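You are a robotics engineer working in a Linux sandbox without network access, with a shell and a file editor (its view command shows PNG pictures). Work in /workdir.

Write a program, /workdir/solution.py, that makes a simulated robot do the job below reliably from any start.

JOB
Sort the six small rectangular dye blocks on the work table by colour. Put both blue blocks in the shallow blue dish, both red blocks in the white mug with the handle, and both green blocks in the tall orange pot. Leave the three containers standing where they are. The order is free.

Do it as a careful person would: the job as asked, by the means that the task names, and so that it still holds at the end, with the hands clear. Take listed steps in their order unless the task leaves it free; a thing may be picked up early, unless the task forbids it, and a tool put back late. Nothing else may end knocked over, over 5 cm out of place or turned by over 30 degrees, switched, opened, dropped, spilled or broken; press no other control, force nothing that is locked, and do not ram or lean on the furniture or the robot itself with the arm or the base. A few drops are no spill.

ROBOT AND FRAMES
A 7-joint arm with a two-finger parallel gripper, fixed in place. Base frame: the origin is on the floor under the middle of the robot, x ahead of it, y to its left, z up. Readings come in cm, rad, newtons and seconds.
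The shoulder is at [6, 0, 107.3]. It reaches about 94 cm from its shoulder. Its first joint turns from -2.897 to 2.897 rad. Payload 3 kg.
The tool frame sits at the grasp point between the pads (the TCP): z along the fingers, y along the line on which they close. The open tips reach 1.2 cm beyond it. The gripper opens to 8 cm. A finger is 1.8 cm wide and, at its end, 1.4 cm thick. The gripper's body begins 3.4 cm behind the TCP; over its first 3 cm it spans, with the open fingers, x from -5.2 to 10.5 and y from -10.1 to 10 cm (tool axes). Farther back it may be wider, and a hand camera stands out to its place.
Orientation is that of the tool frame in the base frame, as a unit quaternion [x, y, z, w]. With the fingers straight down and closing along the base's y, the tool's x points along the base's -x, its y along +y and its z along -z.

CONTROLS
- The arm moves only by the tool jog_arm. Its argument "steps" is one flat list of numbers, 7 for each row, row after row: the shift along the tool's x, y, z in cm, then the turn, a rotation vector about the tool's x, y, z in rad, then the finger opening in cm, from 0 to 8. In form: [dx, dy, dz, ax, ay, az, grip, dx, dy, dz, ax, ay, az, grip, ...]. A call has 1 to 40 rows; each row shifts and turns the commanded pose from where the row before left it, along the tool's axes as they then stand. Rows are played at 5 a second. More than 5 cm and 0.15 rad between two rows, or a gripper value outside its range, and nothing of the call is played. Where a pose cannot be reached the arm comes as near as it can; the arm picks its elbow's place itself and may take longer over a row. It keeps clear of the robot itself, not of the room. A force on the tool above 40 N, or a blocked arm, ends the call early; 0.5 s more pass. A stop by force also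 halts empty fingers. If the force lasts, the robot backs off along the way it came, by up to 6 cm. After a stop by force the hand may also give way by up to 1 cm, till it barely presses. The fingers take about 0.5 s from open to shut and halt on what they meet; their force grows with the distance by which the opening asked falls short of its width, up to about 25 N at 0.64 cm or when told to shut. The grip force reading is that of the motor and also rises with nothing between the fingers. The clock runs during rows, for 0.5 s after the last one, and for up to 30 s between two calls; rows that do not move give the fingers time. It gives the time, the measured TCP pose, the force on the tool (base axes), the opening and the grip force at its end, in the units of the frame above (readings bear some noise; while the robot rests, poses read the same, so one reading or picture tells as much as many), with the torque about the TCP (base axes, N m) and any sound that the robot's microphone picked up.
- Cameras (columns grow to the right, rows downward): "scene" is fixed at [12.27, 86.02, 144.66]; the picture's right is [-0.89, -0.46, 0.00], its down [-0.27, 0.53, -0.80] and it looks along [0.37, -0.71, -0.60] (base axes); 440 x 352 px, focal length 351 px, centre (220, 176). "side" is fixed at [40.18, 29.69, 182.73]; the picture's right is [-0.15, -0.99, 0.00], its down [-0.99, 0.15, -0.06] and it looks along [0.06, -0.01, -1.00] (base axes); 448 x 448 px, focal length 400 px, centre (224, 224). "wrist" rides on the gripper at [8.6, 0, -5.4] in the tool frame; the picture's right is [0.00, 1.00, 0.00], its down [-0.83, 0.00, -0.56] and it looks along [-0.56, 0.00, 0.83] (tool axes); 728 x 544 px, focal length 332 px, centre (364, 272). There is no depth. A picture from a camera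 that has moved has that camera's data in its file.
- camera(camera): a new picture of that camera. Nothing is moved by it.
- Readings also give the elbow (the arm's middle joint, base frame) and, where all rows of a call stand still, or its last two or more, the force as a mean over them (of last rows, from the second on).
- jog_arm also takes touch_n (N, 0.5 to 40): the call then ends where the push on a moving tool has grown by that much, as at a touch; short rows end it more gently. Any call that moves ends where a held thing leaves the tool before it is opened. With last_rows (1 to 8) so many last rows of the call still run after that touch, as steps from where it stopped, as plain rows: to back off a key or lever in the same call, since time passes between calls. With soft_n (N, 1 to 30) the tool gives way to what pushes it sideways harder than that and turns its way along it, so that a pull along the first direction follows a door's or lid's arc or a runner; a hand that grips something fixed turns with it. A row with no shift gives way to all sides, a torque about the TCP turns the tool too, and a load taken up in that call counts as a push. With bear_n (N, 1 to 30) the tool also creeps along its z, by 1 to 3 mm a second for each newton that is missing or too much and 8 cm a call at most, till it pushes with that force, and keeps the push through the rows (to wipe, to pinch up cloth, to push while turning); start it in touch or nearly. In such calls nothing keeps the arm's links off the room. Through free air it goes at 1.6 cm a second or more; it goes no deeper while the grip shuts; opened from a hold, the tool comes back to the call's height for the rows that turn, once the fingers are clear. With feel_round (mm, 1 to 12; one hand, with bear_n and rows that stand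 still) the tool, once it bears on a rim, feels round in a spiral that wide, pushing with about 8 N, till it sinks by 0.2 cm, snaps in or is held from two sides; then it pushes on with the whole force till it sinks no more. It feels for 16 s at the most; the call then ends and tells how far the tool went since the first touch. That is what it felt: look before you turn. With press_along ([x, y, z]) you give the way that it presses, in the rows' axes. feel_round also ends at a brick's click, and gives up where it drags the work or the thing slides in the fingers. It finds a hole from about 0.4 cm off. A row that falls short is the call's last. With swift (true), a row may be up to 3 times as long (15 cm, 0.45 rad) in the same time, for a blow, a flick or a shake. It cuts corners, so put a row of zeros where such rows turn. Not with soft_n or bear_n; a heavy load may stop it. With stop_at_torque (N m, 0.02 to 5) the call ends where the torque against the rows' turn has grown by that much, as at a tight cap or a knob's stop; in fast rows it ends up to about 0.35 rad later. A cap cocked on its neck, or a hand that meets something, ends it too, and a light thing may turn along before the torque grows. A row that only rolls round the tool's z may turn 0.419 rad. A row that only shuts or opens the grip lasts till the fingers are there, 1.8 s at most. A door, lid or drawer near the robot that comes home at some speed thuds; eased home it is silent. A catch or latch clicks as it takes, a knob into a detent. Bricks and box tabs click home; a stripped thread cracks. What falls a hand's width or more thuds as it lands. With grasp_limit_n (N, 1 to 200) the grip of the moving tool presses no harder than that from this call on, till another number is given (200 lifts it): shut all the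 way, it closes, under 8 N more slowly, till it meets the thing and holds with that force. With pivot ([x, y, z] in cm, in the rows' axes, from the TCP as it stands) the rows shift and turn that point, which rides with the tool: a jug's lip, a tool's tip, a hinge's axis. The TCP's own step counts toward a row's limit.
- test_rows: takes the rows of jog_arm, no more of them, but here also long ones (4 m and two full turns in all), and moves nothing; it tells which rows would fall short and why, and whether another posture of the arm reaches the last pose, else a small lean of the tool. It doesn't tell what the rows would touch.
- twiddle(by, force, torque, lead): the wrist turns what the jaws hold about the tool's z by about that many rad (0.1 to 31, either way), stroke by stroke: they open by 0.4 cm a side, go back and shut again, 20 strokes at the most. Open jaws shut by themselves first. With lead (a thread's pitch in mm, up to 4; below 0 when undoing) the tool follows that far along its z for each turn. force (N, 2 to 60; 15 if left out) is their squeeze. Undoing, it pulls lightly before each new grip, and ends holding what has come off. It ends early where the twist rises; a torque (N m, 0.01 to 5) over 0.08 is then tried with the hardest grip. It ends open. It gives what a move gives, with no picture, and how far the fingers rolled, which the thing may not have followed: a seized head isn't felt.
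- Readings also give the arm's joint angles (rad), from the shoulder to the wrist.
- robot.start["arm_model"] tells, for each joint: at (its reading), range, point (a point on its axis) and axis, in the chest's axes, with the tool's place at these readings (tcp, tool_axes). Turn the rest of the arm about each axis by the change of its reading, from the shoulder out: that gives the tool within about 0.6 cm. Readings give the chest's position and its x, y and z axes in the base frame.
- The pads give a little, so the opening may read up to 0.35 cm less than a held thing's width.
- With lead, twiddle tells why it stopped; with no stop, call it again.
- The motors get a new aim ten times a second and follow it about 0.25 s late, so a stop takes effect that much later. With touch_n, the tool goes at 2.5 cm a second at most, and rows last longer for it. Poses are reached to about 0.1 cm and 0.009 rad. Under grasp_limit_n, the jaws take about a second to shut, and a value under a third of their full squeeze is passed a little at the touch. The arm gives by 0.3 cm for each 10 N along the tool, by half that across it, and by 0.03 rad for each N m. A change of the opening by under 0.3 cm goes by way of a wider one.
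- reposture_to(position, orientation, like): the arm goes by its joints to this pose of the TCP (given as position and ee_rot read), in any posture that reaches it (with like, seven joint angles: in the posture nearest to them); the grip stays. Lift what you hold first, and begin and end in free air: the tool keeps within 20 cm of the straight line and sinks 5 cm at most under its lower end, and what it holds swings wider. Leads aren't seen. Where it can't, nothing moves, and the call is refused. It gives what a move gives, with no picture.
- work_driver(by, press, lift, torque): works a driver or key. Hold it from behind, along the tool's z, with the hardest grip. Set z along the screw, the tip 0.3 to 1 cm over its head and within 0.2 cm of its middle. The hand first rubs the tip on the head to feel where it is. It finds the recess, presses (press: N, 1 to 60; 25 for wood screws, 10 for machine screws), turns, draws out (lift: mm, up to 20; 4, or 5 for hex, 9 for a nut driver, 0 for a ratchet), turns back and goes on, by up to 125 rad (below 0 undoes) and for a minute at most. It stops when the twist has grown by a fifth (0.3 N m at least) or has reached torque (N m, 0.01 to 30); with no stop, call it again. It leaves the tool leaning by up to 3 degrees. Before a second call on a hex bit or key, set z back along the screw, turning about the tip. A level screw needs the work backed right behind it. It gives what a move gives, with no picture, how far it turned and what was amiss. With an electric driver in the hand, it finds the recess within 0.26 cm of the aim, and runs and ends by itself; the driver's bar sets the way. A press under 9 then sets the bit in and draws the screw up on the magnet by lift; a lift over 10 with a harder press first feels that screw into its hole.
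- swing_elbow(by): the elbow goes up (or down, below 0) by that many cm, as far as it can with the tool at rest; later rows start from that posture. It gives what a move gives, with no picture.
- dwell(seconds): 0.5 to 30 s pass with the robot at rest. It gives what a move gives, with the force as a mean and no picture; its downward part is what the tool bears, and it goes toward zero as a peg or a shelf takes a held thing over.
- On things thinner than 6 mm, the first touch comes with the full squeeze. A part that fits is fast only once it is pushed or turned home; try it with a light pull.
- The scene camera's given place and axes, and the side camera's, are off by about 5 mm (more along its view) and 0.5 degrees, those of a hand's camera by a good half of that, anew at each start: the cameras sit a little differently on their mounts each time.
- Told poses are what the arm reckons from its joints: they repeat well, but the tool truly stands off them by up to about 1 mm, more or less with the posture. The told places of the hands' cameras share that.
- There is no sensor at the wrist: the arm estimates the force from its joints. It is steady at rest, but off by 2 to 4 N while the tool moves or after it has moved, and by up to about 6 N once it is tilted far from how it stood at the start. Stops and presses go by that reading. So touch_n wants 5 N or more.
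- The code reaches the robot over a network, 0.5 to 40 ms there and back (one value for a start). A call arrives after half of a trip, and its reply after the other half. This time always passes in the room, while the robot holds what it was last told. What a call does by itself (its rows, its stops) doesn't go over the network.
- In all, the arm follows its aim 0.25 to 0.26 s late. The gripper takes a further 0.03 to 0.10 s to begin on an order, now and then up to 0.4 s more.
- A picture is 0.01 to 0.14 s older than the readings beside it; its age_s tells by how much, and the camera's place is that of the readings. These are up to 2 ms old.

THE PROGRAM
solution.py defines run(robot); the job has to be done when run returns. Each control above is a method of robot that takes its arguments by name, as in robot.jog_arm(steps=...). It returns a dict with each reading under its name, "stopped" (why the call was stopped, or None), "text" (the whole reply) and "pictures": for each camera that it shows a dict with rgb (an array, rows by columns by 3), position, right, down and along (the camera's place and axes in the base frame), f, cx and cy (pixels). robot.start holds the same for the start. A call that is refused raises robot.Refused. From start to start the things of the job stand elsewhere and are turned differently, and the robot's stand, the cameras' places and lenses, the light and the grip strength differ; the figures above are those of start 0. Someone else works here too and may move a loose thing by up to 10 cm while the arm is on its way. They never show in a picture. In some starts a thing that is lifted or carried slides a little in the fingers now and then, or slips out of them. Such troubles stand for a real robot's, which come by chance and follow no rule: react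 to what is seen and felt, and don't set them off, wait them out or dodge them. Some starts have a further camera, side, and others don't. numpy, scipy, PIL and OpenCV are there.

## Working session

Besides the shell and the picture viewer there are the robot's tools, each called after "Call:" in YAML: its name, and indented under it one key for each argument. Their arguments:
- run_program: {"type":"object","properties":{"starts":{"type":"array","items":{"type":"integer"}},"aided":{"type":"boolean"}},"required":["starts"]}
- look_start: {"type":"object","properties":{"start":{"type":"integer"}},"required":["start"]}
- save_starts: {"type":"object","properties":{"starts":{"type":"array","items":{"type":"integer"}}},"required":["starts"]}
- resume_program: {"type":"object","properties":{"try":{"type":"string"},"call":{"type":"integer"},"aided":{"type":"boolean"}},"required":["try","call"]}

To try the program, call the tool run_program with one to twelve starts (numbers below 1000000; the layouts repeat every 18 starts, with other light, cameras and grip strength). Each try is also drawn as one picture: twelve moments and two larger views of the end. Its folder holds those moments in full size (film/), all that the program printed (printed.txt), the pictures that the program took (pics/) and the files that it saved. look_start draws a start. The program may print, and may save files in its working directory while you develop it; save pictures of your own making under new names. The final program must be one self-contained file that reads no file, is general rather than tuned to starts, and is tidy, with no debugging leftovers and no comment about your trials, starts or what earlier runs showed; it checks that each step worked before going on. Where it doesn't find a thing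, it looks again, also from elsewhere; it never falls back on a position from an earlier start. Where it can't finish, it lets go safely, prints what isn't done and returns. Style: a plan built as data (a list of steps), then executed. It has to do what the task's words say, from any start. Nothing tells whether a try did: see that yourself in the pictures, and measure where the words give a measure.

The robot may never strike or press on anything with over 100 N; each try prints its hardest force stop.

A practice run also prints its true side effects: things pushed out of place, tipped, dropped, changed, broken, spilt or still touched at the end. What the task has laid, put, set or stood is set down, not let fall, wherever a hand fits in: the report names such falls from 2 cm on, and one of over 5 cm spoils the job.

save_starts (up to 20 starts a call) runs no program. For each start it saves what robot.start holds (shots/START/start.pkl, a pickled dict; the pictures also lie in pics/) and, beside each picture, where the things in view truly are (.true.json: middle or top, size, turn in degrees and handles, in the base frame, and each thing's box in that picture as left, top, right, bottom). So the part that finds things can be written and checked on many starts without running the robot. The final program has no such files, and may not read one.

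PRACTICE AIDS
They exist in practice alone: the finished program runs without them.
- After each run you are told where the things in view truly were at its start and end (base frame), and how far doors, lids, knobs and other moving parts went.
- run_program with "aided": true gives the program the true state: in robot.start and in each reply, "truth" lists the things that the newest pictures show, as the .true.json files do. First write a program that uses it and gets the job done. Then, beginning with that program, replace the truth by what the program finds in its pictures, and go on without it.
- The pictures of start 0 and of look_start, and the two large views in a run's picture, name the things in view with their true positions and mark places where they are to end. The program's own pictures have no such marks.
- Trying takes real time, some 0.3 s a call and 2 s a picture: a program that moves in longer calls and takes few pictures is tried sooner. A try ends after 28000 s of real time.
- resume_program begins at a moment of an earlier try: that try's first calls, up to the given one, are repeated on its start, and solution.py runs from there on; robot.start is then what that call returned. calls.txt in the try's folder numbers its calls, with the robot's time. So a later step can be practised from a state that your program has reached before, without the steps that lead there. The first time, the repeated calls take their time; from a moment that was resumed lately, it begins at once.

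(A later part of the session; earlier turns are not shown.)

```bash
cd /workdir && ls && wc -l parts/* && cat parts/a_head.py parts/b_see.py
```

```text
al5.pkl
al5.py
cal.py
cal2.py
cal5.pkl
carve0.py
carve1.py
col.py
dump.py
exphead.py
feas.py
mont.py
parts
pics
runs
see.py
shots
solution.py
start0
t_prof.py
t_see.py
util.py
v
   80 parts/a_head.py
  328 parts/b_see.py
   15 parts/c_clutter.py
  325 parts/d_world.py
  201 parts/e_act.py
   20 parts/z_survey.py
  969 total
"""Sort six dye blocks by colour: blue into the dish, red into the mug, green into the pot.

Lengths are in cm and angles in rad, in the base frame unless said otherwise.
"""
import itertools
from dataclasses import dataclass, field, replace

import cv2
import numpy as np
from scipy import ndimage
from scipy.optimize import least_squares
from scipy.spatial import cKDTree
from scipy.spatial.transform import Rotation


@dataclass(frozen=True)
class Shape:
    """A round container: outer and inner radius and height of its rim, radius and height of its floor."""
    radius: float
    inner: float
    height: float
    floor_radius: float
    floor: float


# The job
HOME_OF = {"green": "pot", "red": "mug", "blue": "dish"}
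BLOCKS_PER_COLOUR = 2
BLOCK_SIZE = (3.5, 2.5, 1.2)
SHAPES = {"pot": Shape(4.2, 3.95, 11.5, 3.4, 0.6),
          "mug": Shape(4.7, 4.4, 9.4, 3.3, 0.6),
          "dish": Shape(6.2, 6.0, 2.1, 4.9, 0.4)}
HANDLE_REACH, HANDLE_TOP = 7.2, 8.4
USUAL_TABLE_HEIGHT = 75.0

# Colours in the plane (log R/G, log B/G): hue, its tolerance (degrees) and least strength
TINTS = {"red": (10, 22, 0.45), "green": (-143, 24, 0.28), "blue": (115, 22, 0.32),
         "pot": (-40, 24, 0.45), "dish": (146, 30, 0.09)}
SURE_RIM = {"pot": 0.68, "mug": 0.48, "dish": 0.55}
GOOD_FIT = 0.14

# The robot
SHOULDER = np.array([6.0, 0.0, 107.3])
WRIST_CAMERA = np.array([8.6, 0.0, -5.4])
YAW_WINDOW = (-1.85, 3.4)
FINGER_TIP = 1.2
# Hand, side box, camera, camera stalk and last link as boxes (x, x, y, y, z, z) in the tool frame
BODY_BOXES = ((-2.1, 2.1, -10.2, 10.2, -4.6, -3.4), (-2.6, 2.6, -10.3, 10.3, -6.4, -4.6),
              (-3.2, 3.2, -10.4, 10.4, -11.0, -6.4), (-5.3, -3.2, -1.8, 1.8, -9.0, -4.0),
              (7.4, 11.1, -1.5, 1.5, -8.4, -4.6), (3.2, 7.4, -0.8, 0.8, -10.0, -7.0),
              (-4.6, 4.6, -9.5, 9.5, -17.0, -11.0))
# A finger's thickness at some heights along the tool's z
FINGER_Z, FINGER_THICKNESS = (-3.4, -2.3, -0.6, 1.2), (2.6, 2.6, 1.4, 1.4)

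# Heights above the table
TRAVEL_HEIGHT = 15.0
OVERVIEW_HEIGHT = 39.0
CLOSE_HEIGHT = 24.5
TOUCH_FORCE = 7.0


def unit(angle):
    return np.stack([np.cos(angle), np.sin(angle)], -1)


def norm(vectors):
    return np.linalg.norm(vectors, axis=-1)


def lifted(xy, z):
    xy = np.asarray(xy, float)
    return np.concatenate([xy, np.broadcast_to(np.asarray(z, float)[..., None], xy.shape[:-1] + (1,))], -1)


def circle(centre, radius, count=48):
    return centre + radius * unit(np.arange(count) * 2 * np.pi / count)


def blur(image, sigma):
    return cv2.GaussianBlur(image, (0, 0), sigma)


# ---------------------------------------------------------------- pictures

class Grid:
    """A square of cells in a level plane; columns run along x and rows along y."""

    def __init__(self, centre, half, per_cm):
        self.per_cm = per_cm
        self.count = int(2 * half * per_cm) + 1
        self.corner = np.asarray(centre, float) - (self.count - 1) / 2 / per_cm

    def place(self, cell):
        return self.corner + np.asarray(cell) / self.per_cm

    def cell(self, xy):
        return (np.asarray(xy) - self.corner) * self.per_cm

    def places(self):
        return self.place(np.stack(np.meshgrid(*[np.arange(self.count)] * 2), -1))

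    def read(self, image, xy):
        cell = np.clip(np.rint(self.cell(xy)).astype(int), 0, self.count - 1)
        return image[cell[..., 1], cell[..., 0]]


class View:
    """One picture with its camera's geometry and its colour-balanced channels."""

    def __init__(self, picture, opening=None):
        self.told_place = np.array(picture["position"], float)
        told = np.stack([picture[k] for k in ("right", "down", "along")], 1)
        self.told_axes = Rotation.from_matrix(told).as_matrix()
        self.place, self.axes = self.told_place, self.told_axes
        self.lens = np.array([[picture["f"], 0, picture["cx"] - 0.5],
                              [0, picture["f"], picture["cy"] - 0.5], [0, 0, 1]])
        rgb = np.ascontiguousarray(picture["rgb"], np.uint8)
        self.grey = cv2.cvtColor(rgb, cv2.COLOR_RGB2GRAY)
        self.light = np.log(self.grey.astype(np.float32) + 15)
        logs = np.log(blur(rgb.astype(np.float32), 0.7) + 12)
        chroma = logs[..., [0, 2]] - logs[..., [1]]
        neutral = np.abs(chroma).max(-1) < 0.25
        self.chroma = chroma - (np.median(chroma[neutral], 0) if neutral.any() else 0)
        self.tints = {name: self.tinted(*tint) for name, tint in TINTS.items()}
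        self.open = np.ones(self.grey.shape, np.uint8)
        for side in (-1, 1) if opening is not None else ():
            finger = [(x, side * (opening / 2 + y), z) for x in (-1.3, 1.3)
                      for y, z in ((-0.4, 1.5), (1.9, 1.5), (3.1, -2.2), (3.1, -3.6), (-0.4, -3.6))]
            self.open &= 1 - self.tool_mask(finger)
        self.bare = self.open

    def tool_mask(self, points):
        """Where these points of the tool frame lie in a picture of the wrist camera."""
        axes = np.array([[0, 1, 0], [-0.826, 0, -0.563], [-0.563, 0, 0.826]])
        pixels = (np.array(points) - WRIST_CAMERA) @ axes.T @ self.lens.T
        hull = cv2.convexHull(np.int32(pixels[:, :2] / pixels[:, 2:]))
        return cv2.fillConvexPoly(np.zeros(self.grey.shape, np.uint8), hull, 1)

    def remount(self, shift, turn):
        """Correct the camera's told pose by a shift and a turn in its own axes."""
        self.place = self.told_place + self.told_axes @ shift
        self.axes = self.told_axes @ Rotation.from_rotvec(turn).as_matrix()

    def project(self, points):
        pixels = (np.asarray(points) - self.place) @ self.axes @ self.lens.T
        return pixels[..., :2] / np.maximum(pixels[..., 2:], 1e-2)

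    def rays(self, pixels):
        return lifted(pixels, 1.0) @ np.linalg.inv(self.lens).T

    def cast(self, pixels, z):
        """The places at height z that these pixels show."""
        rays = self.rays(pixels) @ self.axes.T
        return self.place[:2] + rays[..., :2] * (z - self.place[2]) / np.minimum(rays[..., 2:], -1e-3)

    def read(self, image, points):
        """The image's values at these points, and 0 outside the picture."""
        u, v = np.moveaxis(np.rint(self.project(points)).astype(int), -1, 0)
        inside = (u >= 0) & (u < image.shape[1]) & (v >= 0) & (v < image.shape[0])
        return np.where(inside, image[v * inside, u * inside], 0)

    def flatten(self, image, grid, z, border=cv2.BORDER_CONSTANT):
        """The image laid on the grid at height z."""
        plane = np.array([[1 / grid.per_cm, 0, grid.corner[0]], [0, 1 / grid.per_cm, grid.corner[1]], [0, 0, z]])
        plane[:, 2] -= self.place
        flat = cv2.warpPerspective(image, self.lens @ self.axes.T @ plane, (grid.count, grid.count),
                                   flags=cv2.INTER_LINEAR | cv2.WARP_INVERSE_MAP, borderMode=border)
        if border == cv2.BORDER_CONSTANT:
            depth, steps = self.axes[:, 2] @ plane, np.arange(grid.count)
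            flat[depth[0] * steps + depth[1] * steps[:, None] + depth[2] < 1] = 0
        return flat

    def tinted(self, hue, tolerance, least):
        along = self.chroma @ unit(np.radians(hue)).astype(np.float32)
        across = self.chroma @ unit(np.radians(hue + 90)).astype(np.float32)
        return ((along > least) & (np.abs(across) < along * np.tan(np.radians(tolerance)))).astype(np.uint8)

    def silhouette(self, points):
        mask = np.zeros(self.grey.shape, np.uint8)
        ahead = points[(points - self.place) @ self.axes[:, 2] > 1]
        if len(ahead):
            cv2.fillConvexPoly(mask, cv2.convexHull(np.int32(self.project(ahead))), 1)
        return mask


# ---------------------------------------------------------------- blocks

@dataclass(eq=False)
class Block:
    """A block as it lies: size is its length along yaw, its width and its height."""
    colour: str
    xy: np.ndarray
    yaw: float
    size: tuple
    base: float
    misfit: float

    def corners(self, grow=0.0):
        signs = np.array(list(itertools.product((-1, 1), repeat=3)))
        local = signs * (np.array(self.size) / 2 + grow)
        return Rotation.from_euler("z", self.yaw).apply(local) + [*self.xy, self.base + self.size[2] / 2]


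def fit_block(view, colour, pixels, base):
    """The block pose whose outline best matches these pixels; it may lie on any face."""
    length, width, height = BLOCK_SIZE
    rounding, bevel = 0.2, 0.15
    normals = circle(np.zeros(2), 1.0, 24)
    design = lifted(normals, 1.0)
    solver = np.linalg.pinv(design)
    yaws = np.radians(np.arange(0, 180, 1.5))
    signs = np.array(list(itertools.product((-1, 1), repeat=3)))
    fits = []
    for size, doubt in (((length, width, height), 0), ((length, height, width), 0.03), ((width, height, length), 0.04)):
        middle = base + size[2] / 2
        outline = view.cast(pixels, middle)
        support = (outline @ normals.T).max(0)
        local = signs * (np.array(size) / 2 - rounding)
        turned = local[:, :1] * unit(yaws)[:, None] + local[:, 1:2] * unit(yaws + np.pi / 2)[:, None]
        scale = ((view.place[2] - middle) / (view.place[2] - middle - local[:, 2]))[:, None]
        centres = np.tile((solver @ support)[:2], (len(yaws), 1))
        for _ in range(2):
            seen = view.place[:2] + (centres[:, None] + turned - view.place[:2]) * scale
            gaps = support - (seen @ normals.T).max(1) - rounding + bevel
            change = gaps @ solver.T
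            centres = centres + change[:, :2]
        misfit = np.hypot((gaps - change @ design.T).std(1), 0.5 * change[:, 2]) + doubt
        best = np.argmin(misfit)
        fits.append(Block(colour, centres[best], yaws[best], size, base, misfit[best]))
    return min(fits, key=lambda block: block.misfit)


def find_blocks(view, base_at, allowed, hidden):
    """All patches of block colour and about block size; base_at gives the height under a place."""
    fringe = cv2.dilate(hidden, np.ones((5, 5), np.uint8), borderValue=1)
    blocks = []
    for colour in HOME_OF:
        mask = cv2.morphologyEx(view.tints[colour] & allowed, cv2.MORPH_OPEN, np.ones((3, 3), np.uint8))
        for contour in cv2.findContours(mask, cv2.RETR_EXTERNAL, cv2.CHAIN_APPROX_NONE)[0]:
            pixels = contour[:, 0].astype(float)
            base = base_at(view.cast(pixels.mean(0), base_at(None)))
            outline = np.float32(view.cast(pixels, base + 0.6))
            if not 2.0 < cv2.contourArea(outline) < 36:
                continue
            found = [fit_block(view, colour, pixels, base)]
            if found[0].misfit > 0.2 and cv2.contourArea(outline) > 15:
                along = (outline - outline.mean(0)) @ np.linalg.svd(outline - outline.mean(0), False)[2][0]
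                pair = [fit_block(view, colour, pixels[half], base) for half in (along < 0, along >= 0)]
                if max(block.misfit for block in pair) < 0.2:
                    found = pair
            cut = fringe[contour[:, 0, 1], contour[:, 0, 0]].mean() > 0.08
            blocks += [replace(block, misfit=block.misfit + 0.2 * cut) for block in found if block.misfit < 0.45]
    return blocks


# ---------------------------------------------------------------- containers

def ring_kernels(radii, per_cm, width):
    half = int((max(radii) + 3 * width) * per_cm)
    x, y = np.meshgrid(*[np.arange(-half, half + 1) / per_cm] * 2)
    ring = sum(np.exp(-0.5 * ((np.hypot(x, y) - radius) / width) ** 2) for radius in radii)
    ring, angle = ring / ring.sum(), 2 * np.arctan2(y, x)
    return [np.float32(k) for k in (ring, ring * np.cos(angle), ring * np.sin(angle))]


def rim_scores(view, name, grid, table, radii, softness):
    """For each cell: how well the picture's edges follow this container's rim, centred there."""
    z = table + SHAPES[name].height - 0.1
    valid = cv2.erode(view.flatten(view.open, grid, z), np.ones((5, 5), np.uint8)).astype(np.float32)
    xx = yy = xy = 0
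    for channel, weight in ((view.light, 1.0), (view.chroma[..., 0], 2.0), (view.chroma[..., 1], 2.0)):
        flat = blur(view.flatten(np.ascontiguousarray(channel), grid, z, cv2.BORDER_REPLICATE), softness * grid.per_cm)
        gy, gx = np.gradient(flat * (weight * grid.per_cm))
        xx, yy, xy = xx + gx * gx, yy + gy * gy, xy + gx * gy
    strength = valid / (xx + yy + 0.25 ** 2)
    ring, cos2, sin2 = ring_kernels(radii, grid.per_cm, 0.6 / grid.per_cm)
    along = (cv2.filter2D((xx - yy) * strength, -1, cos2, borderType=cv2.BORDER_CONSTANT)
             + cv2.filter2D(2 * xy * strength, -1, sin2, borderType=cv2.BORDER_CONSTANT))
    return along / np.maximum(cv2.filter2D(valid, -1, ring, borderType=cv2.BORDER_CONSTANT), 0.7)


def colour_scores(view, name, grid, table):
    """For each cell: how far the disc inside the rim has this container's colour."""
    shape = SHAPES[name]
    z = table + shape.height
    half = int(shape.inner * grid.per_cm)
    disc = cv2.getStructuringElement(cv2.MORPH_ELLIPSE, (2 * half + 1,) * 2).astype(np.float32)

    def share(mask):
        flat = view.flatten(mask & view.open, grid, z).astype(np.float32)
        return cv2.filter2D(flat, -1, disc / disc.sum(), borderType=cv2.BORDER_CONSTANT)

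    seen = np.maximum(share(view.open), 0.5)
    if name != "mug":
        return np.clip(share(view.tints[name]) / seen / 0.4, 0, 1)
    pale = (norm(view.chroma) < 0.4) & (view.light > np.median(view.light) - 1.0)
    grain = blur(np.abs(blur(view.light, 0.8) - blur(view.light, 2.0)), 2.0)
    smooth = grain < 0.7 * np.median(grain[pale])
    return (np.clip((share(pale & (view.tints["dish"] == 0)) / seen - 0.3) / 0.3, 0, 1)
            * np.clip(0.6 + share(smooth) / seen, 0, 1))


def find_rim(view, name, table, centre, reach):
    """The best place for this container within reach of centre, and its score."""
    shape = SHAPES[name]
    grid = Grid(centre, reach + shape.radius + 1, 5)
    scores = rim_scores(view, name, grid, table, (shape.radius, shape.inner), 0.15)
    scores *= colour_scores(view, name, grid, table) * (norm(grid.places() - centre) <= reach)
    row, column = np.unravel_index(np.argmax(scores), scores.shape)
    place = grid.place([column, row])
    fine = Grid(place, shape.radius + 1.2, 20)
    sharp = rim_scores(view, name, fine, table, np.linspace(shape.inner, shape.radius, 5), 0.06)
    sharp = blur(sharp, 1.5) * (norm(fine.places() - place) < 0.5)
    return fine.place(np.unravel_index(np.argmax(sharp), sharp.shape)[::-1]), float(scores[row, column])


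# ---------------------------------------------------------------- the table and what else stands on it

def match_views(views):
    """Rays of two views that show the same spot, for each view and its nearest neighbours."""
    finder = cv2.SIFT_create(1500, contrastThreshold=0.02)
    spots = []
    for view in views:
        keys, marks = finder.detectAndCompute(view.grey, view.open)
        spots.append((view.rays(np.array([key.pt for key in keys]).reshape(-1, 2) - 0.25), marks))
    places = np.array([view.place for view in views])
    pairs = {tuple(sorted((a, b))) for a in range(len(views)) for b in np.argsort(norm(places - places[a]))[1:6]}
    matches = []
    for a, b in sorted(pairs):
        if min(len(spots[a][0]), len(spots[b][0])) > 1:
            twos = cv2.BFMatcher().knnMatch(spots[a][1], spots[b][1], k=2)
            good = [best for best, next_best in twos if best.distance < 0.75 * next_best.distance]
            matches.append((views[a], spots[a][0][[m.queryIdx for m in good]],
                            views[b], spots[b][0][[m.trainIdx for m in good]]))
    return matches


def fit_mount(matches, table, doubt):
    """The camera's shift and turn on its mount and the table's height that make the views agree.

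    Also returns the matched places on the table. doubt is how far off the given height may be.
    """
    def landings(x):
        turn = Rotation.from_rotvec(x[3:6]).as_matrix()

        def land(view, rays):
            place, rays = view.told_place + view.told_axes @ x[:3], rays @ (view.told_axes @ turn).T
            return place[:2] + rays[:, :2] * (x[6] - place[2]) / np.minimum(rays[:, 2:], -1e-3)

        return np.concatenate([np.stack([land(*match[:2]), land(*match[2:])]) for match in matches], 1)

    def gaps(x):
        return np.subtract(*landings(x))

    starts = [np.r_[np.zeros(6), z] for z in table + np.linspace(-doubt, doubt, 61)]
    x = max(starts, key=lambda start: np.sum(norm(gaps(start)) < 0.8))
    usual, spread = np.r_[np.zeros(6), table], np.r_[[0.3] * 3, [0.005] * 3, doubt]
    for tolerance in (1.5, 0.5, 0.25):
        agree = norm(gaps(x)) < tolerance
        if agree.sum() < 30:
            return None
        weight = 10 * np.sqrt(60 / agree.sum())
        x = least_squares(lambda x: np.r_[gaps(x)[agree].ravel() * weight, (x - usual) / spread], x,
                          loss="soft_l1", x_scale=spread.clip(max=1)).x
    return x[:3], x[3:6], x[6], landings(x)[0][agree]


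def oddness(views, grid, table, on_table):
    """For each view, laid on the table: how much it differs from what the other views show there.

    The flat cloth looks the same from everywhere; whatever stands up does not.
    """
    details, valid = [], []
    for view in views:
        flat = view.flatten(view.light, grid, table, cv2.BORDER_REPLICATE)
        details.append(blur(flat, 0.11 * grid.per_cm) - blur(flat, 0.35 * grid.per_cm))
        near = norm(lifted(grid.places(), table) - view.place) < 42
        seen = cv2.erode(view.flatten(view.bare, grid, table), np.ones((7, 7), np.uint8))
        valid.append((seen > 0) & near & on_table)
    details, valid = np.array(details), np.array(valid)
    weights = valid.astype(np.float32)
    for _ in range(3):
        cloth = (weights * details).sum(0) / (weights.sum(0) + 1e-9)
        power = blur(cloth * cloth, 3)
        likeness = [blur(d * cloth, 3) / np.sqrt(blur(d * d, 3) * power + 1e-10) for d in details]
        weights = valid * np.clip(likeness, 0.05, 1) ** 6
    valid &= valid.sum(0) >= 3
    odd = []
    for detail, seen in zip(details, valid):
        gain = np.clip(blur(detail * cloth * seen, 12) / (blur(cloth * cloth * seen, 12) + 1e-9), 0.5, 1.5)
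        error = blur((detail - gain * cloth) ** 2, 0.8) / (blur((gain * cloth) ** 2, 8) + 1e-5)
        odd.append(np.float32(np.dstack([np.log(np.clip(error, 0.1, 3) / 0.1) / np.log(30) * seen, seen])))
    return odd


LEVELS = np.arange(0.5, 8.1, 0.25)


def solidity(views, grid, table, on_table):
    """For each level and cell: how odd that point looks, from 0 to 1, summed over views, and their number."""
    odd = oddness(views, grid, table, on_table)
    volume = np.zeros((len(LEVELS), grid.count, grid.count, 2), np.float32)
    for layer, level in zip(volume, LEVELS):
        for view, image in zip(views, odd):
            zoom = (view.place[2] - table) / (view.place[2] - table - level)
            warp = np.c_[np.eye(2) * zoom, grid.cell(view.place[:2]) * (1 - zoom)]
            layer += cv2.warpAffine(image, warp, image.shape[:2], flags=cv2.INTER_LINEAR | cv2.WARP_INVERSE_MAP)
    return volume[..., 0], volume[..., 1]
```

```bash
cd /workdir && cat parts/c_clutter.py parts/d_world.py
```

```text
def clutter_heights(total, count, grid):
    """The height of what stands on each cell, from thin poles to broad things."""
    def mean_between(low, high):
        chosen = (LEVELS >= low) & (LEVELS <= high)
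        return total[chosen].sum(0) / (count[chosen].sum(0) + chosen.sum())

    heights = np.zeros(total.shape[1:], np.float32)
    return heights


def handle_sector(total, count, grid, mug):
    """The directions from the mug's middle in which its handle may stand."""
    return np.radians(np.arange(0, 360, 5))


@dataclass
class World:
    """What the pictures have shown so far."""
    table: float = USUAL_TABLE_HEIGHT
    middle: np.ndarray = None
    outline: np.ndarray = None
    mount: tuple = (np.zeros(3), np.zeros(3))
    matches: list = field(default_factory=list)
    views: list = field(default_factory=list)
    blocks: list = field(default_factory=list)
    containers: dict = field(default_factory=dict)
    unsure: set = field(default_factory=set)

    def calibrate(self, table, doubt):
        fit = fit_mount(self.matches, table, doubt) if self.matches else None
        if fit is None:
            return False
        shift, turn, self.table, spots = fit
        self.mount = (shift, turn)
        crowded = cKDTree(spots).query(spots, 5)[0][:, -1] < 2.5
        self.outline = cv2.convexHull(np.float32(spots[crowded] if crowded.sum() > 20 else spots))[:, 0]
        for view in self.views:
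            view.remount(*self.mount)
        return True

    def inside_table(self, xy):
        """How far these places lie inside the part of the table that has been seen."""
        edges = np.roll(self.outline, -1, 0) - self.outline
        inward = np.stack([-edges[:, 1], edges[:, 0]], 1) / norm(edges)[:, None]
        return (np.asarray(xy) @ inward.T - (inward * self.outline).sum(1)).min(-1)

    def in_dish(self, xy):
        return "dish" in self.containers and norm(xy - self.containers["dish"]) < SHAPES["dish"].floor_radius

    def base_at(self, xy):
        return self.table + (SHAPES["dish"].floor if xy is not None and self.in_dish(xy) else 0)

    def is_home(self, block):
        return HOME_OF[block.colour] == "dish" and self.in_dish(block.xy)

    def rim(self, name, grow=0.0):
        return lifted(circle(self.containers[name], SHAPES[name].radius + grow), self.table + SHAPES[name].height)

    def container_mask(self, view, name):
        shape = SHAPES[name]
        foot = lifted(circle(self.containers[name], shape.floor_radius + 0.6), self.table)
        return view.silhouette(np.vstack([self.rim(name, 0.15), foot]))

    def observe(self, view, holding=False):
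        """Bring containers and blocks up to date with a picture of the wrist camera."""
        view.remount(*self.mount)
        for name in SHAPES:
            self.track_container(view, name)
        covered = 1 - view.open
        if holding:
            covered |= view.tool_mask(list(itertools.product((-3.4, 3.4), (-2.4, 2.4), (-2.0, 3.2))))
        hidden, allowed = covered.copy(), 1 - covered
        for name in self.containers.keys() - {"dish"}:
            hidden |= self.container_mask(view, name)
            allowed &= 1 - view.silhouette(self.rim(name))
        self.track_blocks(view, allowed, hidden)
        for colour in HOME_OF:
            hidden |= cv2.dilate(view.tints[colour], np.ones((5, 5), np.uint8))
        if "dish" in self.containers:
            hidden |= self.container_mask(view, "dish")
        view.bare = 1 - hidden
        self.views.append(view)

    def track_container(self, view, name):
        known = self.containers.get(name)
        search = (self.middle, 48) if known is None or name in self.unsure else (known, 14)
        xy, score = find_rim(view, name, self.table, *search)
        shape = SHAPES[name]

        def share_seen(centre):
            return view.read(view.open, lifted(circle(centre, shape.radius), self.table + shape.height)).mean()

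        if score < SURE_RIM[name] or self.inside_table(xy) < 0:
            if known is not None and share_seen(known) > 0.9 and norm(known - view.place[:2]) < 25:
                self.unsure.add(name)
            return
        moved = known is None or norm(xy - known) > 1.2
        if moved and known is not None:
            self.views.clear()
        if moved or (share_seen(xy) > 0.75 and norm(xy - view.place[:2]) < 18):
            self.containers[name] = xy
        self.unsure.discard(name)

    def track_blocks(self, view, allowed, hidden):
        unmatched = list(self.blocks)
        for seen in sorted(find_blocks(view, self.base_at, allowed, hidden), key=lambda block: block.misfit):
            if self.inside_table(seen.xy) < -3 or not in_working_range(seen.xy):
                continue
            seen.misfit += 0.004 * max(norm(seen.xy - view.place[:2]) - 12, 0)
            same = [block for block in self.blocks if block.colour == seen.colour and norm(block.xy - seen.xy) < 2.2]
            if not same:
                self.blocks.append(seen)
                continue
            block = min(same, key=lambda block: norm(block.xy - seen.xy))
            if block in unmatched:
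                unmatched.remove(block)
                if seen.misfit < max(block.misfit, 0.75 * GOOD_FIT):
                    vars(block).update(vars(seen))
        for block in unmatched:
            core = block.corners(-0.4)
            if view.read(1 - hidden, core).all() and view.read(view.tints[block.colour], core).mean() < 0.4:
                self.blocks.remove(block)

    def views_of(self, site):
        """The latest close pictures around this place."""
        near = [view for view in self.views if norm(view.place[:2] - site) < 30 and 18 < view.place[2] - self.table < 32]
        return near[-18:]

    def room_around(self, site, without=None):
        """The free room around this place, apart from the one block."""
        fine, grid = Grid(site, 20, 10), Grid(site, 28, 4)
        places = grid.places()
        total, count = solidity(self.views_of(site), fine, self.table, self.inside_table(fine.places()) > 0.7)
        clutter = cv2.dilate(clutter_heights(total, count, fine), np.ones((3, 3), np.uint8))
        heights = fine.read(clutter, places) * (np.abs(places - site).max(-1) < 17)
        for name, centre in self.containers.items():
            shape, distance = SHAPES[name], norm(places - centre)
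            if name == "dish":
                wall = np.interp(distance, (shape.floor_radius, shape.inner), (0, shape.height))
            else:
                wall = shape.height * (distance > shape.inner - 0.1)
            heights = np.where(distance < shape.radius + 0.1, wall, heights)
        if "mug" in self.containers:
            offsets = places - self.containers["mug"]
            ring = (norm(offsets) > SHAPES["mug"].radius) & (norm(offsets) < HANDLE_REACH)
            for angle in handle_sector(total, count, fine, self.containers["mug"]):
                handle = ring & (offsets @ unit(angle) > 0) & (np.abs(offsets @ unit(angle + np.pi / 2)) < 0.6)
                heights[handle] = np.maximum(heights[handle], HANDLE_TOP)
        for block in self.blocks:
            if block is not without:
                local = (places - block.xy) @ np.stack([unit(block.yaw), unit(block.yaw + np.pi / 2)], 1)
                under = (np.abs(local) < np.array(block.size[:2]) / 2 + 0.05).all(-1)
                heights[under] = np.maximum(heights[under], block.base + block.size[2] - self.table)
        return Room(grid, self.table, heights)


# ---------------------------------------------------------------- planning poses
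# A pose is (x, y, z, yaw, tilt, roll); all angles 0 is fingers down and closing along the base's y.

class Room:
    """Distances to the things on the table, each taken as solid down to the table."""

    def __init__(self, grid, table, heights):
        self.grid, self.table, self.step = grid, table, 1 / grid.per_cm
        levels = np.arange(0, TRAVEL_HEIGHT, self.step)
        solid = (heights > 0.3) & (levels[:, None, None] < heights + self.step / 2)
        solid[0, 0, 0] = True
        self.distances = np.float32(ndimage.distance_transform_edt(~solid) * self.step)

    def clearance(self, poses, points):
        """For each pose: the least distance of these tool points, with a penalty for those inside a thing."""
        result = []
        for chunk in np.array_split(poses, len(poses) // 100 + 1):
            placed = points @ axes_of(chunk).transpose(0, 2, 1) + chunk[:, None, :3]
            result.append(self.least_distance(placed))
        return np.concatenate(result)

    def least_distance(self, placed):
        cell = np.clip(np.rint(self.grid.cell(placed[..., :2])).astype(int), 0, self.grid.count - 1)
        level = np.clip(np.rint((placed[..., 2] - self.table) / self.step).astype(int), 0, len(self.distances) - 1)
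        distances = self.distances[level, cell[..., 1], cell[..., 0]]
        return distances.min(-1) - 0.1 * np.sqrt((distances == 0).sum(-1))

    def body_clearance(self, poses):
        wrist = wrist_of(poses)[:, None] + WRIST_BALL
        lowest = (BODY_CORNERS @ axes_of(poses)[:, 2].T).min(0) + poses[:, 2] - self.table
        return np.min([self.clearance(poses, BODY), self.least_distance(wrist), 1.5 * lowest], 0)


def box_skin(box, spacing):
    steps = [np.linspace(low, high, int(np.ceil((high - low) / spacing)) + 1) for low, high in np.reshape(box, (3, 2))]
    points = np.stack(np.meshgrid(*steps, indexing="ij"), -1)
    skin = np.ones(points.shape[:3], bool)
    skin[1:-1, 1:-1, :-1] = False
    return points[skin]


BODY = np.vstack([box_skin(box, 0.6 if box[5] > -7 else 1.2) for box in BODY_BOXES])
BODY_CORNERS = np.vstack([box_skin(box, 99) for box in BODY_BOXES])
WRIST_BALL = np.vstack([lifted(circle(0, 6.5 * np.sin(a), 16), -6.5 * np.cos(a)) for a in (0.2, 0.6, 1.0, 1.5)])


def finger_skin(opening):
    points = np.array([(x, opening / 2 + share * np.interp(z, FINGER_Z, FINGER_THICKNESS), z)
                       for x in (-0.95, 0, 0.95) for share in (0, 0.5, 1) for z in np.linspace(-3.4, FINGER_TIP, 14)])
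    return np.vstack([points, points * (1, -1, 1)])


def axes_of(poses):
    return Rotation.from_euler("ZYX", np.asarray(poses)[..., 3:]).as_matrix() * (-1, 1, -1)


def azimuth(xy):
    return np.arctan2(xy[..., 1] - SHOULDER[1], xy[..., 0] - SHOULDER[0])


def in_working_range(xy):
    return 28 < norm(xy - SHOULDER[:2]) < 92


def wrist_of(poses):
    """About where the arm's wrist stands."""
    along = axes_of(poses)[..., 2]
    hub = poses[..., :3] - 20.7 * along
    back = SHOULDER - hub - along * ((SHOULDER - hub) * along).sum(-1, keepdims=True)
    return hub + 8.8 * back / norm(back)[..., None]


def wound(yaw, xy):
    """The same direction as yaw, wound so that it starts from the last joint's limit."""
    least = azimuth(xy) + YAW_WINDOW[0]
    return least + (yaw - least) % (2 * np.pi)


def in_reach(poses):
    return (norm(wrist_of(poses) - SHOULDER) < 70.8) & (poses[..., 3] - azimuth(poses) < YAW_WINDOW[1])


def at_height(pose, z):
    return np.r_[pose[:2], z, pose[3:]]


def camera_pose(xy, z, yaw):
    """A pose with the wrist camera here and looking down as steeply as the arm's reach allows."""
    yaw = azimuth(xy) + np.clip(yaw - azimuth(xy), -1.45, 1.45)
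    for back in np.arange(0, 30, 2.0):
        for tilt in (0.3, 0.15, 0.0):
            pose = np.r_[0, 0, 0, yaw, tilt, 0]
            pose[:3] = lifted(xy - back * unit(azimuth(xy)), z) - axes_of(pose) @ WRIST_CAMERA
            if norm(wrist_of(pose) - SHOULDER) < 69.5:
                return pose
    return pose


def comfort(clearance, enough):
    """Worth of a clearance: it grows up to enough, and falls steeply when things get tight."""
    return np.minimum(clearance, enough) - 2 * np.maximum(0.45 * enough - clearance, 0)


@dataclass
class Option:
    pose: np.ndarray
    opening: float
    clearance: float


def ranked(poses, openings, clearances, worth):
    return [Option(poses[i], openings[i], clearances[i]) for i in np.argsort(-worth) if np.isfinite(worth[i])]


def grasp_options(block, room, yaw_now, failed):
    """Ways to take the block, best first: upright and square where there is room, else leaning or askew."""
    quarter, skew, tilt, shift = np.array(list(itertools.product(
        range(4), np.radians((0, -8, 8, -16, 16)), np.radians(np.arange(-25, 46, 5)), (0, -0.4, 0.4, -0.8, 0.8)))).T
    length, width = np.where(quarter % 2, np.array(block.size[1::-1])[:, None], np.array(block.size[:2])[:, None])
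    yaw = wound(block.yaw + quarter * np.pi / 2 + skew, block.xy)
    drop = FINGER_TIP * np.cos(tilt) + 0.95 * np.abs(np.sin(tilt))
    xy = block.xy + (shift + 0.45 * np.sin(tilt))[:, None] * unit(yaw)
    poses = np.c_[xy, block.base + drop + 0.15, yaw, tilt, 0 * yaw]
    spans = width / np.cos(skew) + (1.9 + 2 * np.abs(shift)) * np.abs(np.tan(skew))
    openings = np.ceil((spans + 1.1) * 4) / 4
    usable = in_reach(poses) & (np.abs(shift) <= length / 2 - 0.8)
    body, fingers = np.full((2, len(poses)), -np.inf)
    if usable.any():
        body[usable] = room.body_clearance(poses[usable])
    for opening in np.unique(openings[usable]):
        chosen = usable & (openings == opening)
        fingers[chosen] = room.clearance(poses[chosen], finger_skin(opening))
    effort = (0.7 * np.abs(tilt) + 2.2 * np.abs(skew) + 0.35 * np.abs(shift) + 0.2 * (width > length)
              + 0.03 * np.abs(yaw - yaw_now))
    for pose in failed:
        effort += 1.0 * (norm(poses[:, 3:5] - pose[3:5]) < 0.4) * (norm(pose[:2] - block.xy) < 3)
    return ranked(poses, openings, np.minimum(body, fingers + 0.2), comfort(body, 1.7) + comfort(fingers, 0.8) - effort)


def release_options(name, centre, room, cargo, yaw_now):
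    """Ways to let go in the container, best first: on the dish's floor, or as deep as the fingers fit."""
    shape = SHAPES[name]
    yaws = azimuth(centre) + np.arange(*YAW_WINDOW, np.radians(10))
    opening = cargo.width + (0.8 if name == "dish" else 0.55)
    if name == "dish":
        tilts = {round(tilt, 2) for tilt in (cargo.tilt, cargo.tilt / 2, 0.0, -0.25, 0.25, 0.5)}
        spots = np.vstack([(0, 0), circle(0, 1.4, 8), circle(0, 2.3, 12)])
        yaw, tilt, spot = np.array(list(itertools.product(yaws, tilts, range(len(spots))))).T
        offsets = spots[spot.astype(int)]
        poses = np.c_[0 * offsets, 0 * yaw, yaw, tilt, 0 * yaw]
        lowest = (np.vstack([cargo.corners, finger_skin(opening)]) @ axes_of(poses)[:, 2].T).min(0)
        poses[:, :2] = centre + offsets - (axes_of(poses) @ cargo.corners.mean(0))[:, :2]
        poses[:, 2] = room.table + shape.floor - lowest
        effort = 1.2 * np.abs(tilt - cargo.tilt) + 0.2 * np.abs(tilt) - 0.25 * norm(offsets)
    else:
        yaw, tilt, depth = np.array(list(itertools.product(
            yaws, (0, -0.2, 0.2, -0.4, 0.4), np.arange(-0.5, 2.1, 0.25)))).T
        poses = np.c_[np.tile(centre, (len(yaw), 1)), room.table + shape.height - depth, yaw, tilt, 0 * yaw]
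        poses[:, :2] -= (axes_of(poses) @ cargo.corners.mean(0))[:, :2] / 2
        effort = 1.5 * np.abs(tilt) - 0.25 * depth
    body = room.body_clearance(poses)
    edges = np.vstack([(a + b) / 2 for a, b in itertools.combinations_with_replacement(cargo.corners, 2)])
    fingers = room.clearance(poses, np.vstack([finger_skin(opening), edges]))
    worth = comfort(body, 1.5) + 2 * comfort(fingers, 0.55) - effort - 0.03 * np.abs(yaw - yaw_now)
    worth[~in_reach(poses)] = -np.inf
    return ranked(poses, np.full(len(poses), opening), np.minimum(body, fingers + 0.2), worth)


def carry_route(world, start, goal, name):
    """A place to pass so that the block stays over the table and away from the other containers."""
    vias = np.vstack([(start + goal) / 2, Grid((start + goal) / 2, 24, 0.34).places().reshape(-1, 2)])
    vias = vias[norm(vias - SHOULDER[:2]) <= max(norm(start - SHOULDER[:2]), norm(goal - SHOULDER[:2]), 74)]
    cost = 0
    for end in (start, goal):
        points = vias[:, None] + np.linspace(0, 1, 20)[:, None] * (end - vias)[:, None]
        risk = 1 + 4 * np.clip(1 - world.inside_table(points) / 9, 0, 2)
        for other, centre in world.containers.items():
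            if other != name:
                gap = norm(points - centre) - SHAPES[other].radius
                risk += (3 if other == "dish" else 15) * np.clip(1 - gap / 6, 0, 1.5)
        cost = cost + risk.mean(1) * norm(end - vias)
    return vias[np.argmin(cost)]
```

```bash
cd /workdir && cat parts/e_act.py parts/z_survey.py; cat util.py mont.py
```

```text
# ---------------------------------------------------------------- moving

class Setback(Exception):
    """A step did not work out."""


class Arm:
    """Turns poses into rows for jog_arm and keeps the latest readings."""

    def __init__(self, robot):
        self.robot, self.reading = robot, robot.start
        self.opening = min(float(robot.start["grip_width"]), 8.0)
        self.aim = np.zeros(6)
        self.aim = self.pose

    @property
    def pose(self):
        angles = Rotation.from_matrix(Rotation.from_quat(self.reading["ee_rot"]).as_matrix() * (-1, 1, -1)).as_euler("ZYX")
        angles[0] += 2 * np.pi * round((self.aim[3] - angles[0]) / (2 * np.pi))
        return np.r_[self.reading["position"], angles]

    @property
    def width(self):
        return self.reading["grip_width"]

    def stations(self, way, stride, turn):
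        """The commanded pose and the poses after it along the way, no farther apart than stride and turn."""
        poses = [self.aim]
        for goal in way:
            change = goal - poses[-1]
            count = int(max(norm(change[:3]) / stride, np.abs(change[3:]).sum() / turn)) + 1
            poses += list(np.linspace(poses[-1], goal, count + 1)[1:])
        return poses

    def steps(self, poses):
        rows = [[*(b[:3] - a[:3]) @ axes_of(a), *Rotation.from_matrix(axes_of(a).T @ axes_of(b)).as_rotvec(), self.opening]
                for a, b in zip(poses, poses[1:])]
        return np.ravel(rows).tolist()

    def can_follow(self, way):
        return "would fall short" not in self.robot.test_rows(steps=self.steps(self.stations(way, 10.0, 0.35)[:41]))

    def follow(self, way, stride=4.0, guarded=False, rest=0):
        """Go through these poses and rest for some rows; tells whether the arm got there unstopped."""
        poses = self.stations(list(way) + [way[-1]] * rest, stride, 0.13)
        limits = {"touch_n": TOUCH_FORCE} if guarded else {}
        for first in range(0, len(poses) - 1, 40):
            part = poses[first:first + 41]
            self.reading = self.robot.jog_arm(steps=self.steps(part), **limits)
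            self.aim = part[len(part) // 2] if self.reading["stopped"] else part[-1]
            if self.reading["stopped"]:
                self.aim = self.pose
                return False
        error = self.pose - self.aim
        arrived = norm(error[:3]) < 1.0 and norm(error[3:]) < 0.06
        self.aim = self.aim + error * (0.5 if arrived else 1.0)
        return arrived

    def grip(self, opening):
        self.opening = float(opening)
        self.reading = self.robot.jog_arm(steps=[0.0] * 6 + [self.opening])

    def picture(self):
        return View(self.robot.camera(camera="wrist")["pictures"]["wrist"], self.width)


@dataclass
class Cargo:
    """The block in the fingers: its corners in the tool frame, and the pose that it was taken in."""
    colour: str
    corners: np.ndarray
    width: float
    taken_at: np.ndarray

    @property
    def tilt(self):
        return self.taken_at[4]


# ---------------------------------------------------------------- the steps of the job

class Sorter:
    def __init__(self, robot):
        self.robot, self.arm, self.world = robot, Arm(robot), World()
        self.cargo = None
        self.felt_table = False
        self.failed_grasps = []
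        self.sunk = dict.fromkeys(HOME_OF, 0)

    # Moving and looking

    @property
    def travel_z(self):
        return self.world.table + TRAVEL_HEIGHT

    def way_to(self, goal, via=None):
        """Straight up out of the things, then over them to the goal, round the shoulder and not past it."""
        start = at_height(self.arm.aim, max(self.arm.aim[2], self.travel_z))
        middle = (start + goal) / 2
        if via is not None:
            share = norm(via - start[:2]) / (norm(via - start[:2]) + norm(via - goal[:2]) + 1e-6)
            middle = np.r_[via, start[2], start[3:] + share * (goal[3:] - start[3:])]
        elif norm(middle[:2] - SHOULDER[:2]) < 36:
            middle[:2] = SHOULDER[:2] + 36 * unit((azimuth(start) + azimuth(goal)) / 2)
        return [start, middle, goal]

    def travel(self, goal, via=None):
        arrived = self.arm.follow(self.way_to(goal, via), 2.5 if self.cargo else 4.0, rest=3)
        self.check_cargo()
        return arrived

    def check_cargo(self):
        if self.cargo and self.arm.width < 0.8:
            raise Setback(f"the {self.cargo.colour} block slipped out of the fingers")

    def look(self):
        view = self.arm.picture()
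        self.world.observe(view, holding=self.cargo is not None)
        return view

    def go_to_view(self, xy, height, yaw):
        pose = camera_pose(xy, self.world.table + height, yaw)
        self.travel(at_height(pose, max(pose[2], self.travel_z)))

    def look_down(self, xy, height=CLOSE_HEIGHT + 2):
        self.go_to_view(xy, height, self.arm.aim[3])
        return self.look()

    def look_around(self, site):
        """Close pictures of a place from four sides."""
        for side, yaw in ((1.9, -0.9), (2.8, -0.3), (-2.8, 0.3), (-1.9, 0.9), (-0.7, 1.4)):
            self.go_to_view(site + 11 * unit(azimuth(site) + side), CLOSE_HEIGHT, azimuth(site) + yaw)
            self.look()

    def pictures_from(self, stands, height):
        views = []
        for xy, yaw in stands:
            self.go_to_view(xy, height, yaw)
            views.append(self.arm.picture())
        return views

    def sweep_stands(self):
        """Camera places along the row of things, out on its near side and back on its far side."""
        world = self.world
        blocks = [block.xy for block in world.blocks if block.misfit < 2 * GOOD_FIT and norm(block.xy - world.middle) < 45]
        self.visited = getattr(self, "visited", []) + blocks + list(world.containers.values())
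        places = np.array(self.visited or [world.middle])
        middle, outward = places.mean(0), azimuth(places.mean(0))
        if len(places) >= 5:
            across = np.linalg.svd(places - middle)[2][1]
            outward = np.arctan2(*(across * np.sign(across @ unit(outward)))[::-1])
        along, out = unit(outward + np.pi / 2), unit(outward)
        s, t = (places - middle) @ along, (places - middle) @ out
        spots = np.linspace(s.min() - 3, s.max() + 3, max(3, int((s.max() - s.min() + 6) / 13) + 2))
        near = [(middle + (spot - 3) * along + (t.min() + 1) * out, outward + 1.1) for spot in spots]
        far = [(middle + (spot + 3) * along + (t.max() - 1) * out, outward - 1.3) for spot in spots[::-1]]
        return near + far

    # Steps

    def overview(self):
        """Find the work from the fixed cameras, then measure the table and find the things from above."""
        world = self.world
        hints = []
        for camera, picture in self.robot.start["pictures"].items():
            view = View(picture, self.arm.width if camera == "wrist" else None)
            found = find_blocks(view, world.base_at, view.open, 1 - view.open)
            hints += [block.xy for block in found if block.misfit < 0.3 and in_working_range(block.xy)]
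        if hints:
            near = norm(np.array(hints)[:, None] - hints) < 35
            world.middle = np.array(hints)[near[np.argmax(near.sum(1))]].mean(0)
        else:
            world.middle = SHOULDER[:2] + 58 * unit(0.0)
        heading = azimuth(world.middle)
        radius = np.clip(norm(world.middle - SHOULDER[:2]) - 6, 42, 58)
        views = []
        for turns in ((0.35, 0.0, -0.35), (-0.75, 0.75), (1.15, -1.15)):
            stands = [(SHOULDER[:2] + radius * unit(heading + turn), heading - turn / 2) for turn in turns
                      if abs(heading + turn) < 1.5]
            views += self.pictures_from(stands, OVERVIEW_HEIGHT)
            if self.digest(views, views, 15.0) and len(world.containers) == len(SHAPES) and len(world.blocks) >= 4:
                break
        if world.outline is None:
            raise Setback("the table was not found")
        self.overviews = views

    def digest(self, views, for_calibration, doubt):
        self.world.matches = match_views(for_calibration)
        if not self.world.calibrate(self.world.table, doubt):
            return False
        for view in views:
            self.world.observe(view)
        return True

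    def survey(self):
        """Pass close over all things, to calibrate the camera and to see what stands near them."""
        views = self.pictures_from(self.sweep_stands(), CLOSE_HEIGHT)
        if not self.digest(views, self.overviews + views, 3.0):
            raise Setback("the close pictures do not agree")


def run(robot):
    import json, time
    allT={}
    cam=robot.camera
    class R:
        def __getattr__(s,n): return getattr(robot,n)
        def camera(s,**k):
            r=cam(**k)
            log.append((r['grip_width'],r.get('truth',[])))
            return r
    log=[]
    s=Sorter(R()); w=s.world
    for f in (s.overview,s.survey):
        t=time.process_time(); f()
        print(f.__name__,round(time.process_time()-t,1),round(w.table,2),w.mount[0].round(2),len(w.blocks),len(w.containers),w.unsure)
    far=max([b for b in w.blocks if b.misfit<.2],key=lambda b:w.inside_table(b.xy)-.3*norm(b.xy-w.containers['mug']))
    s.look_around(far.xy)
    json.dump(log,open('truth.json','w'))
import pickle, json, glob, numpy as np, cv2
from mont import mont
def load(i): return pickle.load(open(f'shots/{i}/start.pkl','rb'))
def truth(i):
    seen={}
    for f in glob.glob(f'shots/{i}/pics/*.true.json'):
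        for t in json.load(open(f))['things']: seen[(t['name'],tuple(t['centre']))]=t
    return list(seen.values())
def proj(p,X):
    d=np.asarray(X,float)-np.asarray(p['position']); z=d@np.asarray(p['along'])
    return np.stack([p['cx']+p['f']*(d@np.asarray(p['right']))/z,p['cy']+p['f']*(d@np.asarray(p['down']))/z],-1)
def ortho(p,x0,x1,y0,y1,z,s):
    xs=np.arange(x1,x0,-1/s); ys=np.arange(y1,y0,-1/s)
    X=np.stack(np.broadcast_arrays(xs[:,None],ys[None,:],z),-1)
    uv=(proj(p,X)-0.5).astype(np.float32)
    return cv2.remap(p['rgb'],uv[...,0],uv[...,1],cv2.INTER_LINEAR)
from PIL import Image
def lp(f):
    f=f[:-4] if f.endswith('.png') else f
    p=json.load(open(f+'.json')); p['rgb']=np.array(Image.open(f+'.png').convert('RGB'))
    for k in ('position','right','down','along'): p[k]=np.array(p[k])
    return p
def wrists(d): return [lp(f) for f in sorted(glob.glob(d+'/pics/*_wrist.png'))]
RUN5=[0,1,3,4,5,7,8,10,11,13,15,17]
def truth5(i): return json.load(open(f'runs/005_start{i}/truth.json'))
import pickle, numpy as np, cv2
def mont(ims,cols,W,H):
    out=np.zeros((H*((len(ims)+cols-1)//cols),W*cols,3),np.uint8)
    for i,im in enumerate(ims):
        s=min(W/im.shape[1],H/im.shape[0]); r=cv2.resize(im,None,fx=s,fy=s,interpolation=cv2.INTER_AREA if s<1 else cv2.INTER_CUBIC)
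        r=r[:H,:W]
        out[i//cols*H:i//cols*H+r.shape[0], i%cols*W:i%cols*W+r.shape[1]]=r
    return out
if __name__=='__main__':
    S=[pickle.load(open(f'shots/{i}/start.pkl','rb')) for i in range(18)]
    for k in range(2):
        cv2.imwrite(f'v/scene{k}.png',mont([s['pictures']['scene']['rgb'][...,::-1] for s in S[k*9:k*9+9]],3,550,440))
        cv2.imwrite(f'v/wrist{k}.png',mont([s['pictures']['wrist']['rgb'][...,::-1] for s in S[k*9:k*9+9]],3,582,435))
```

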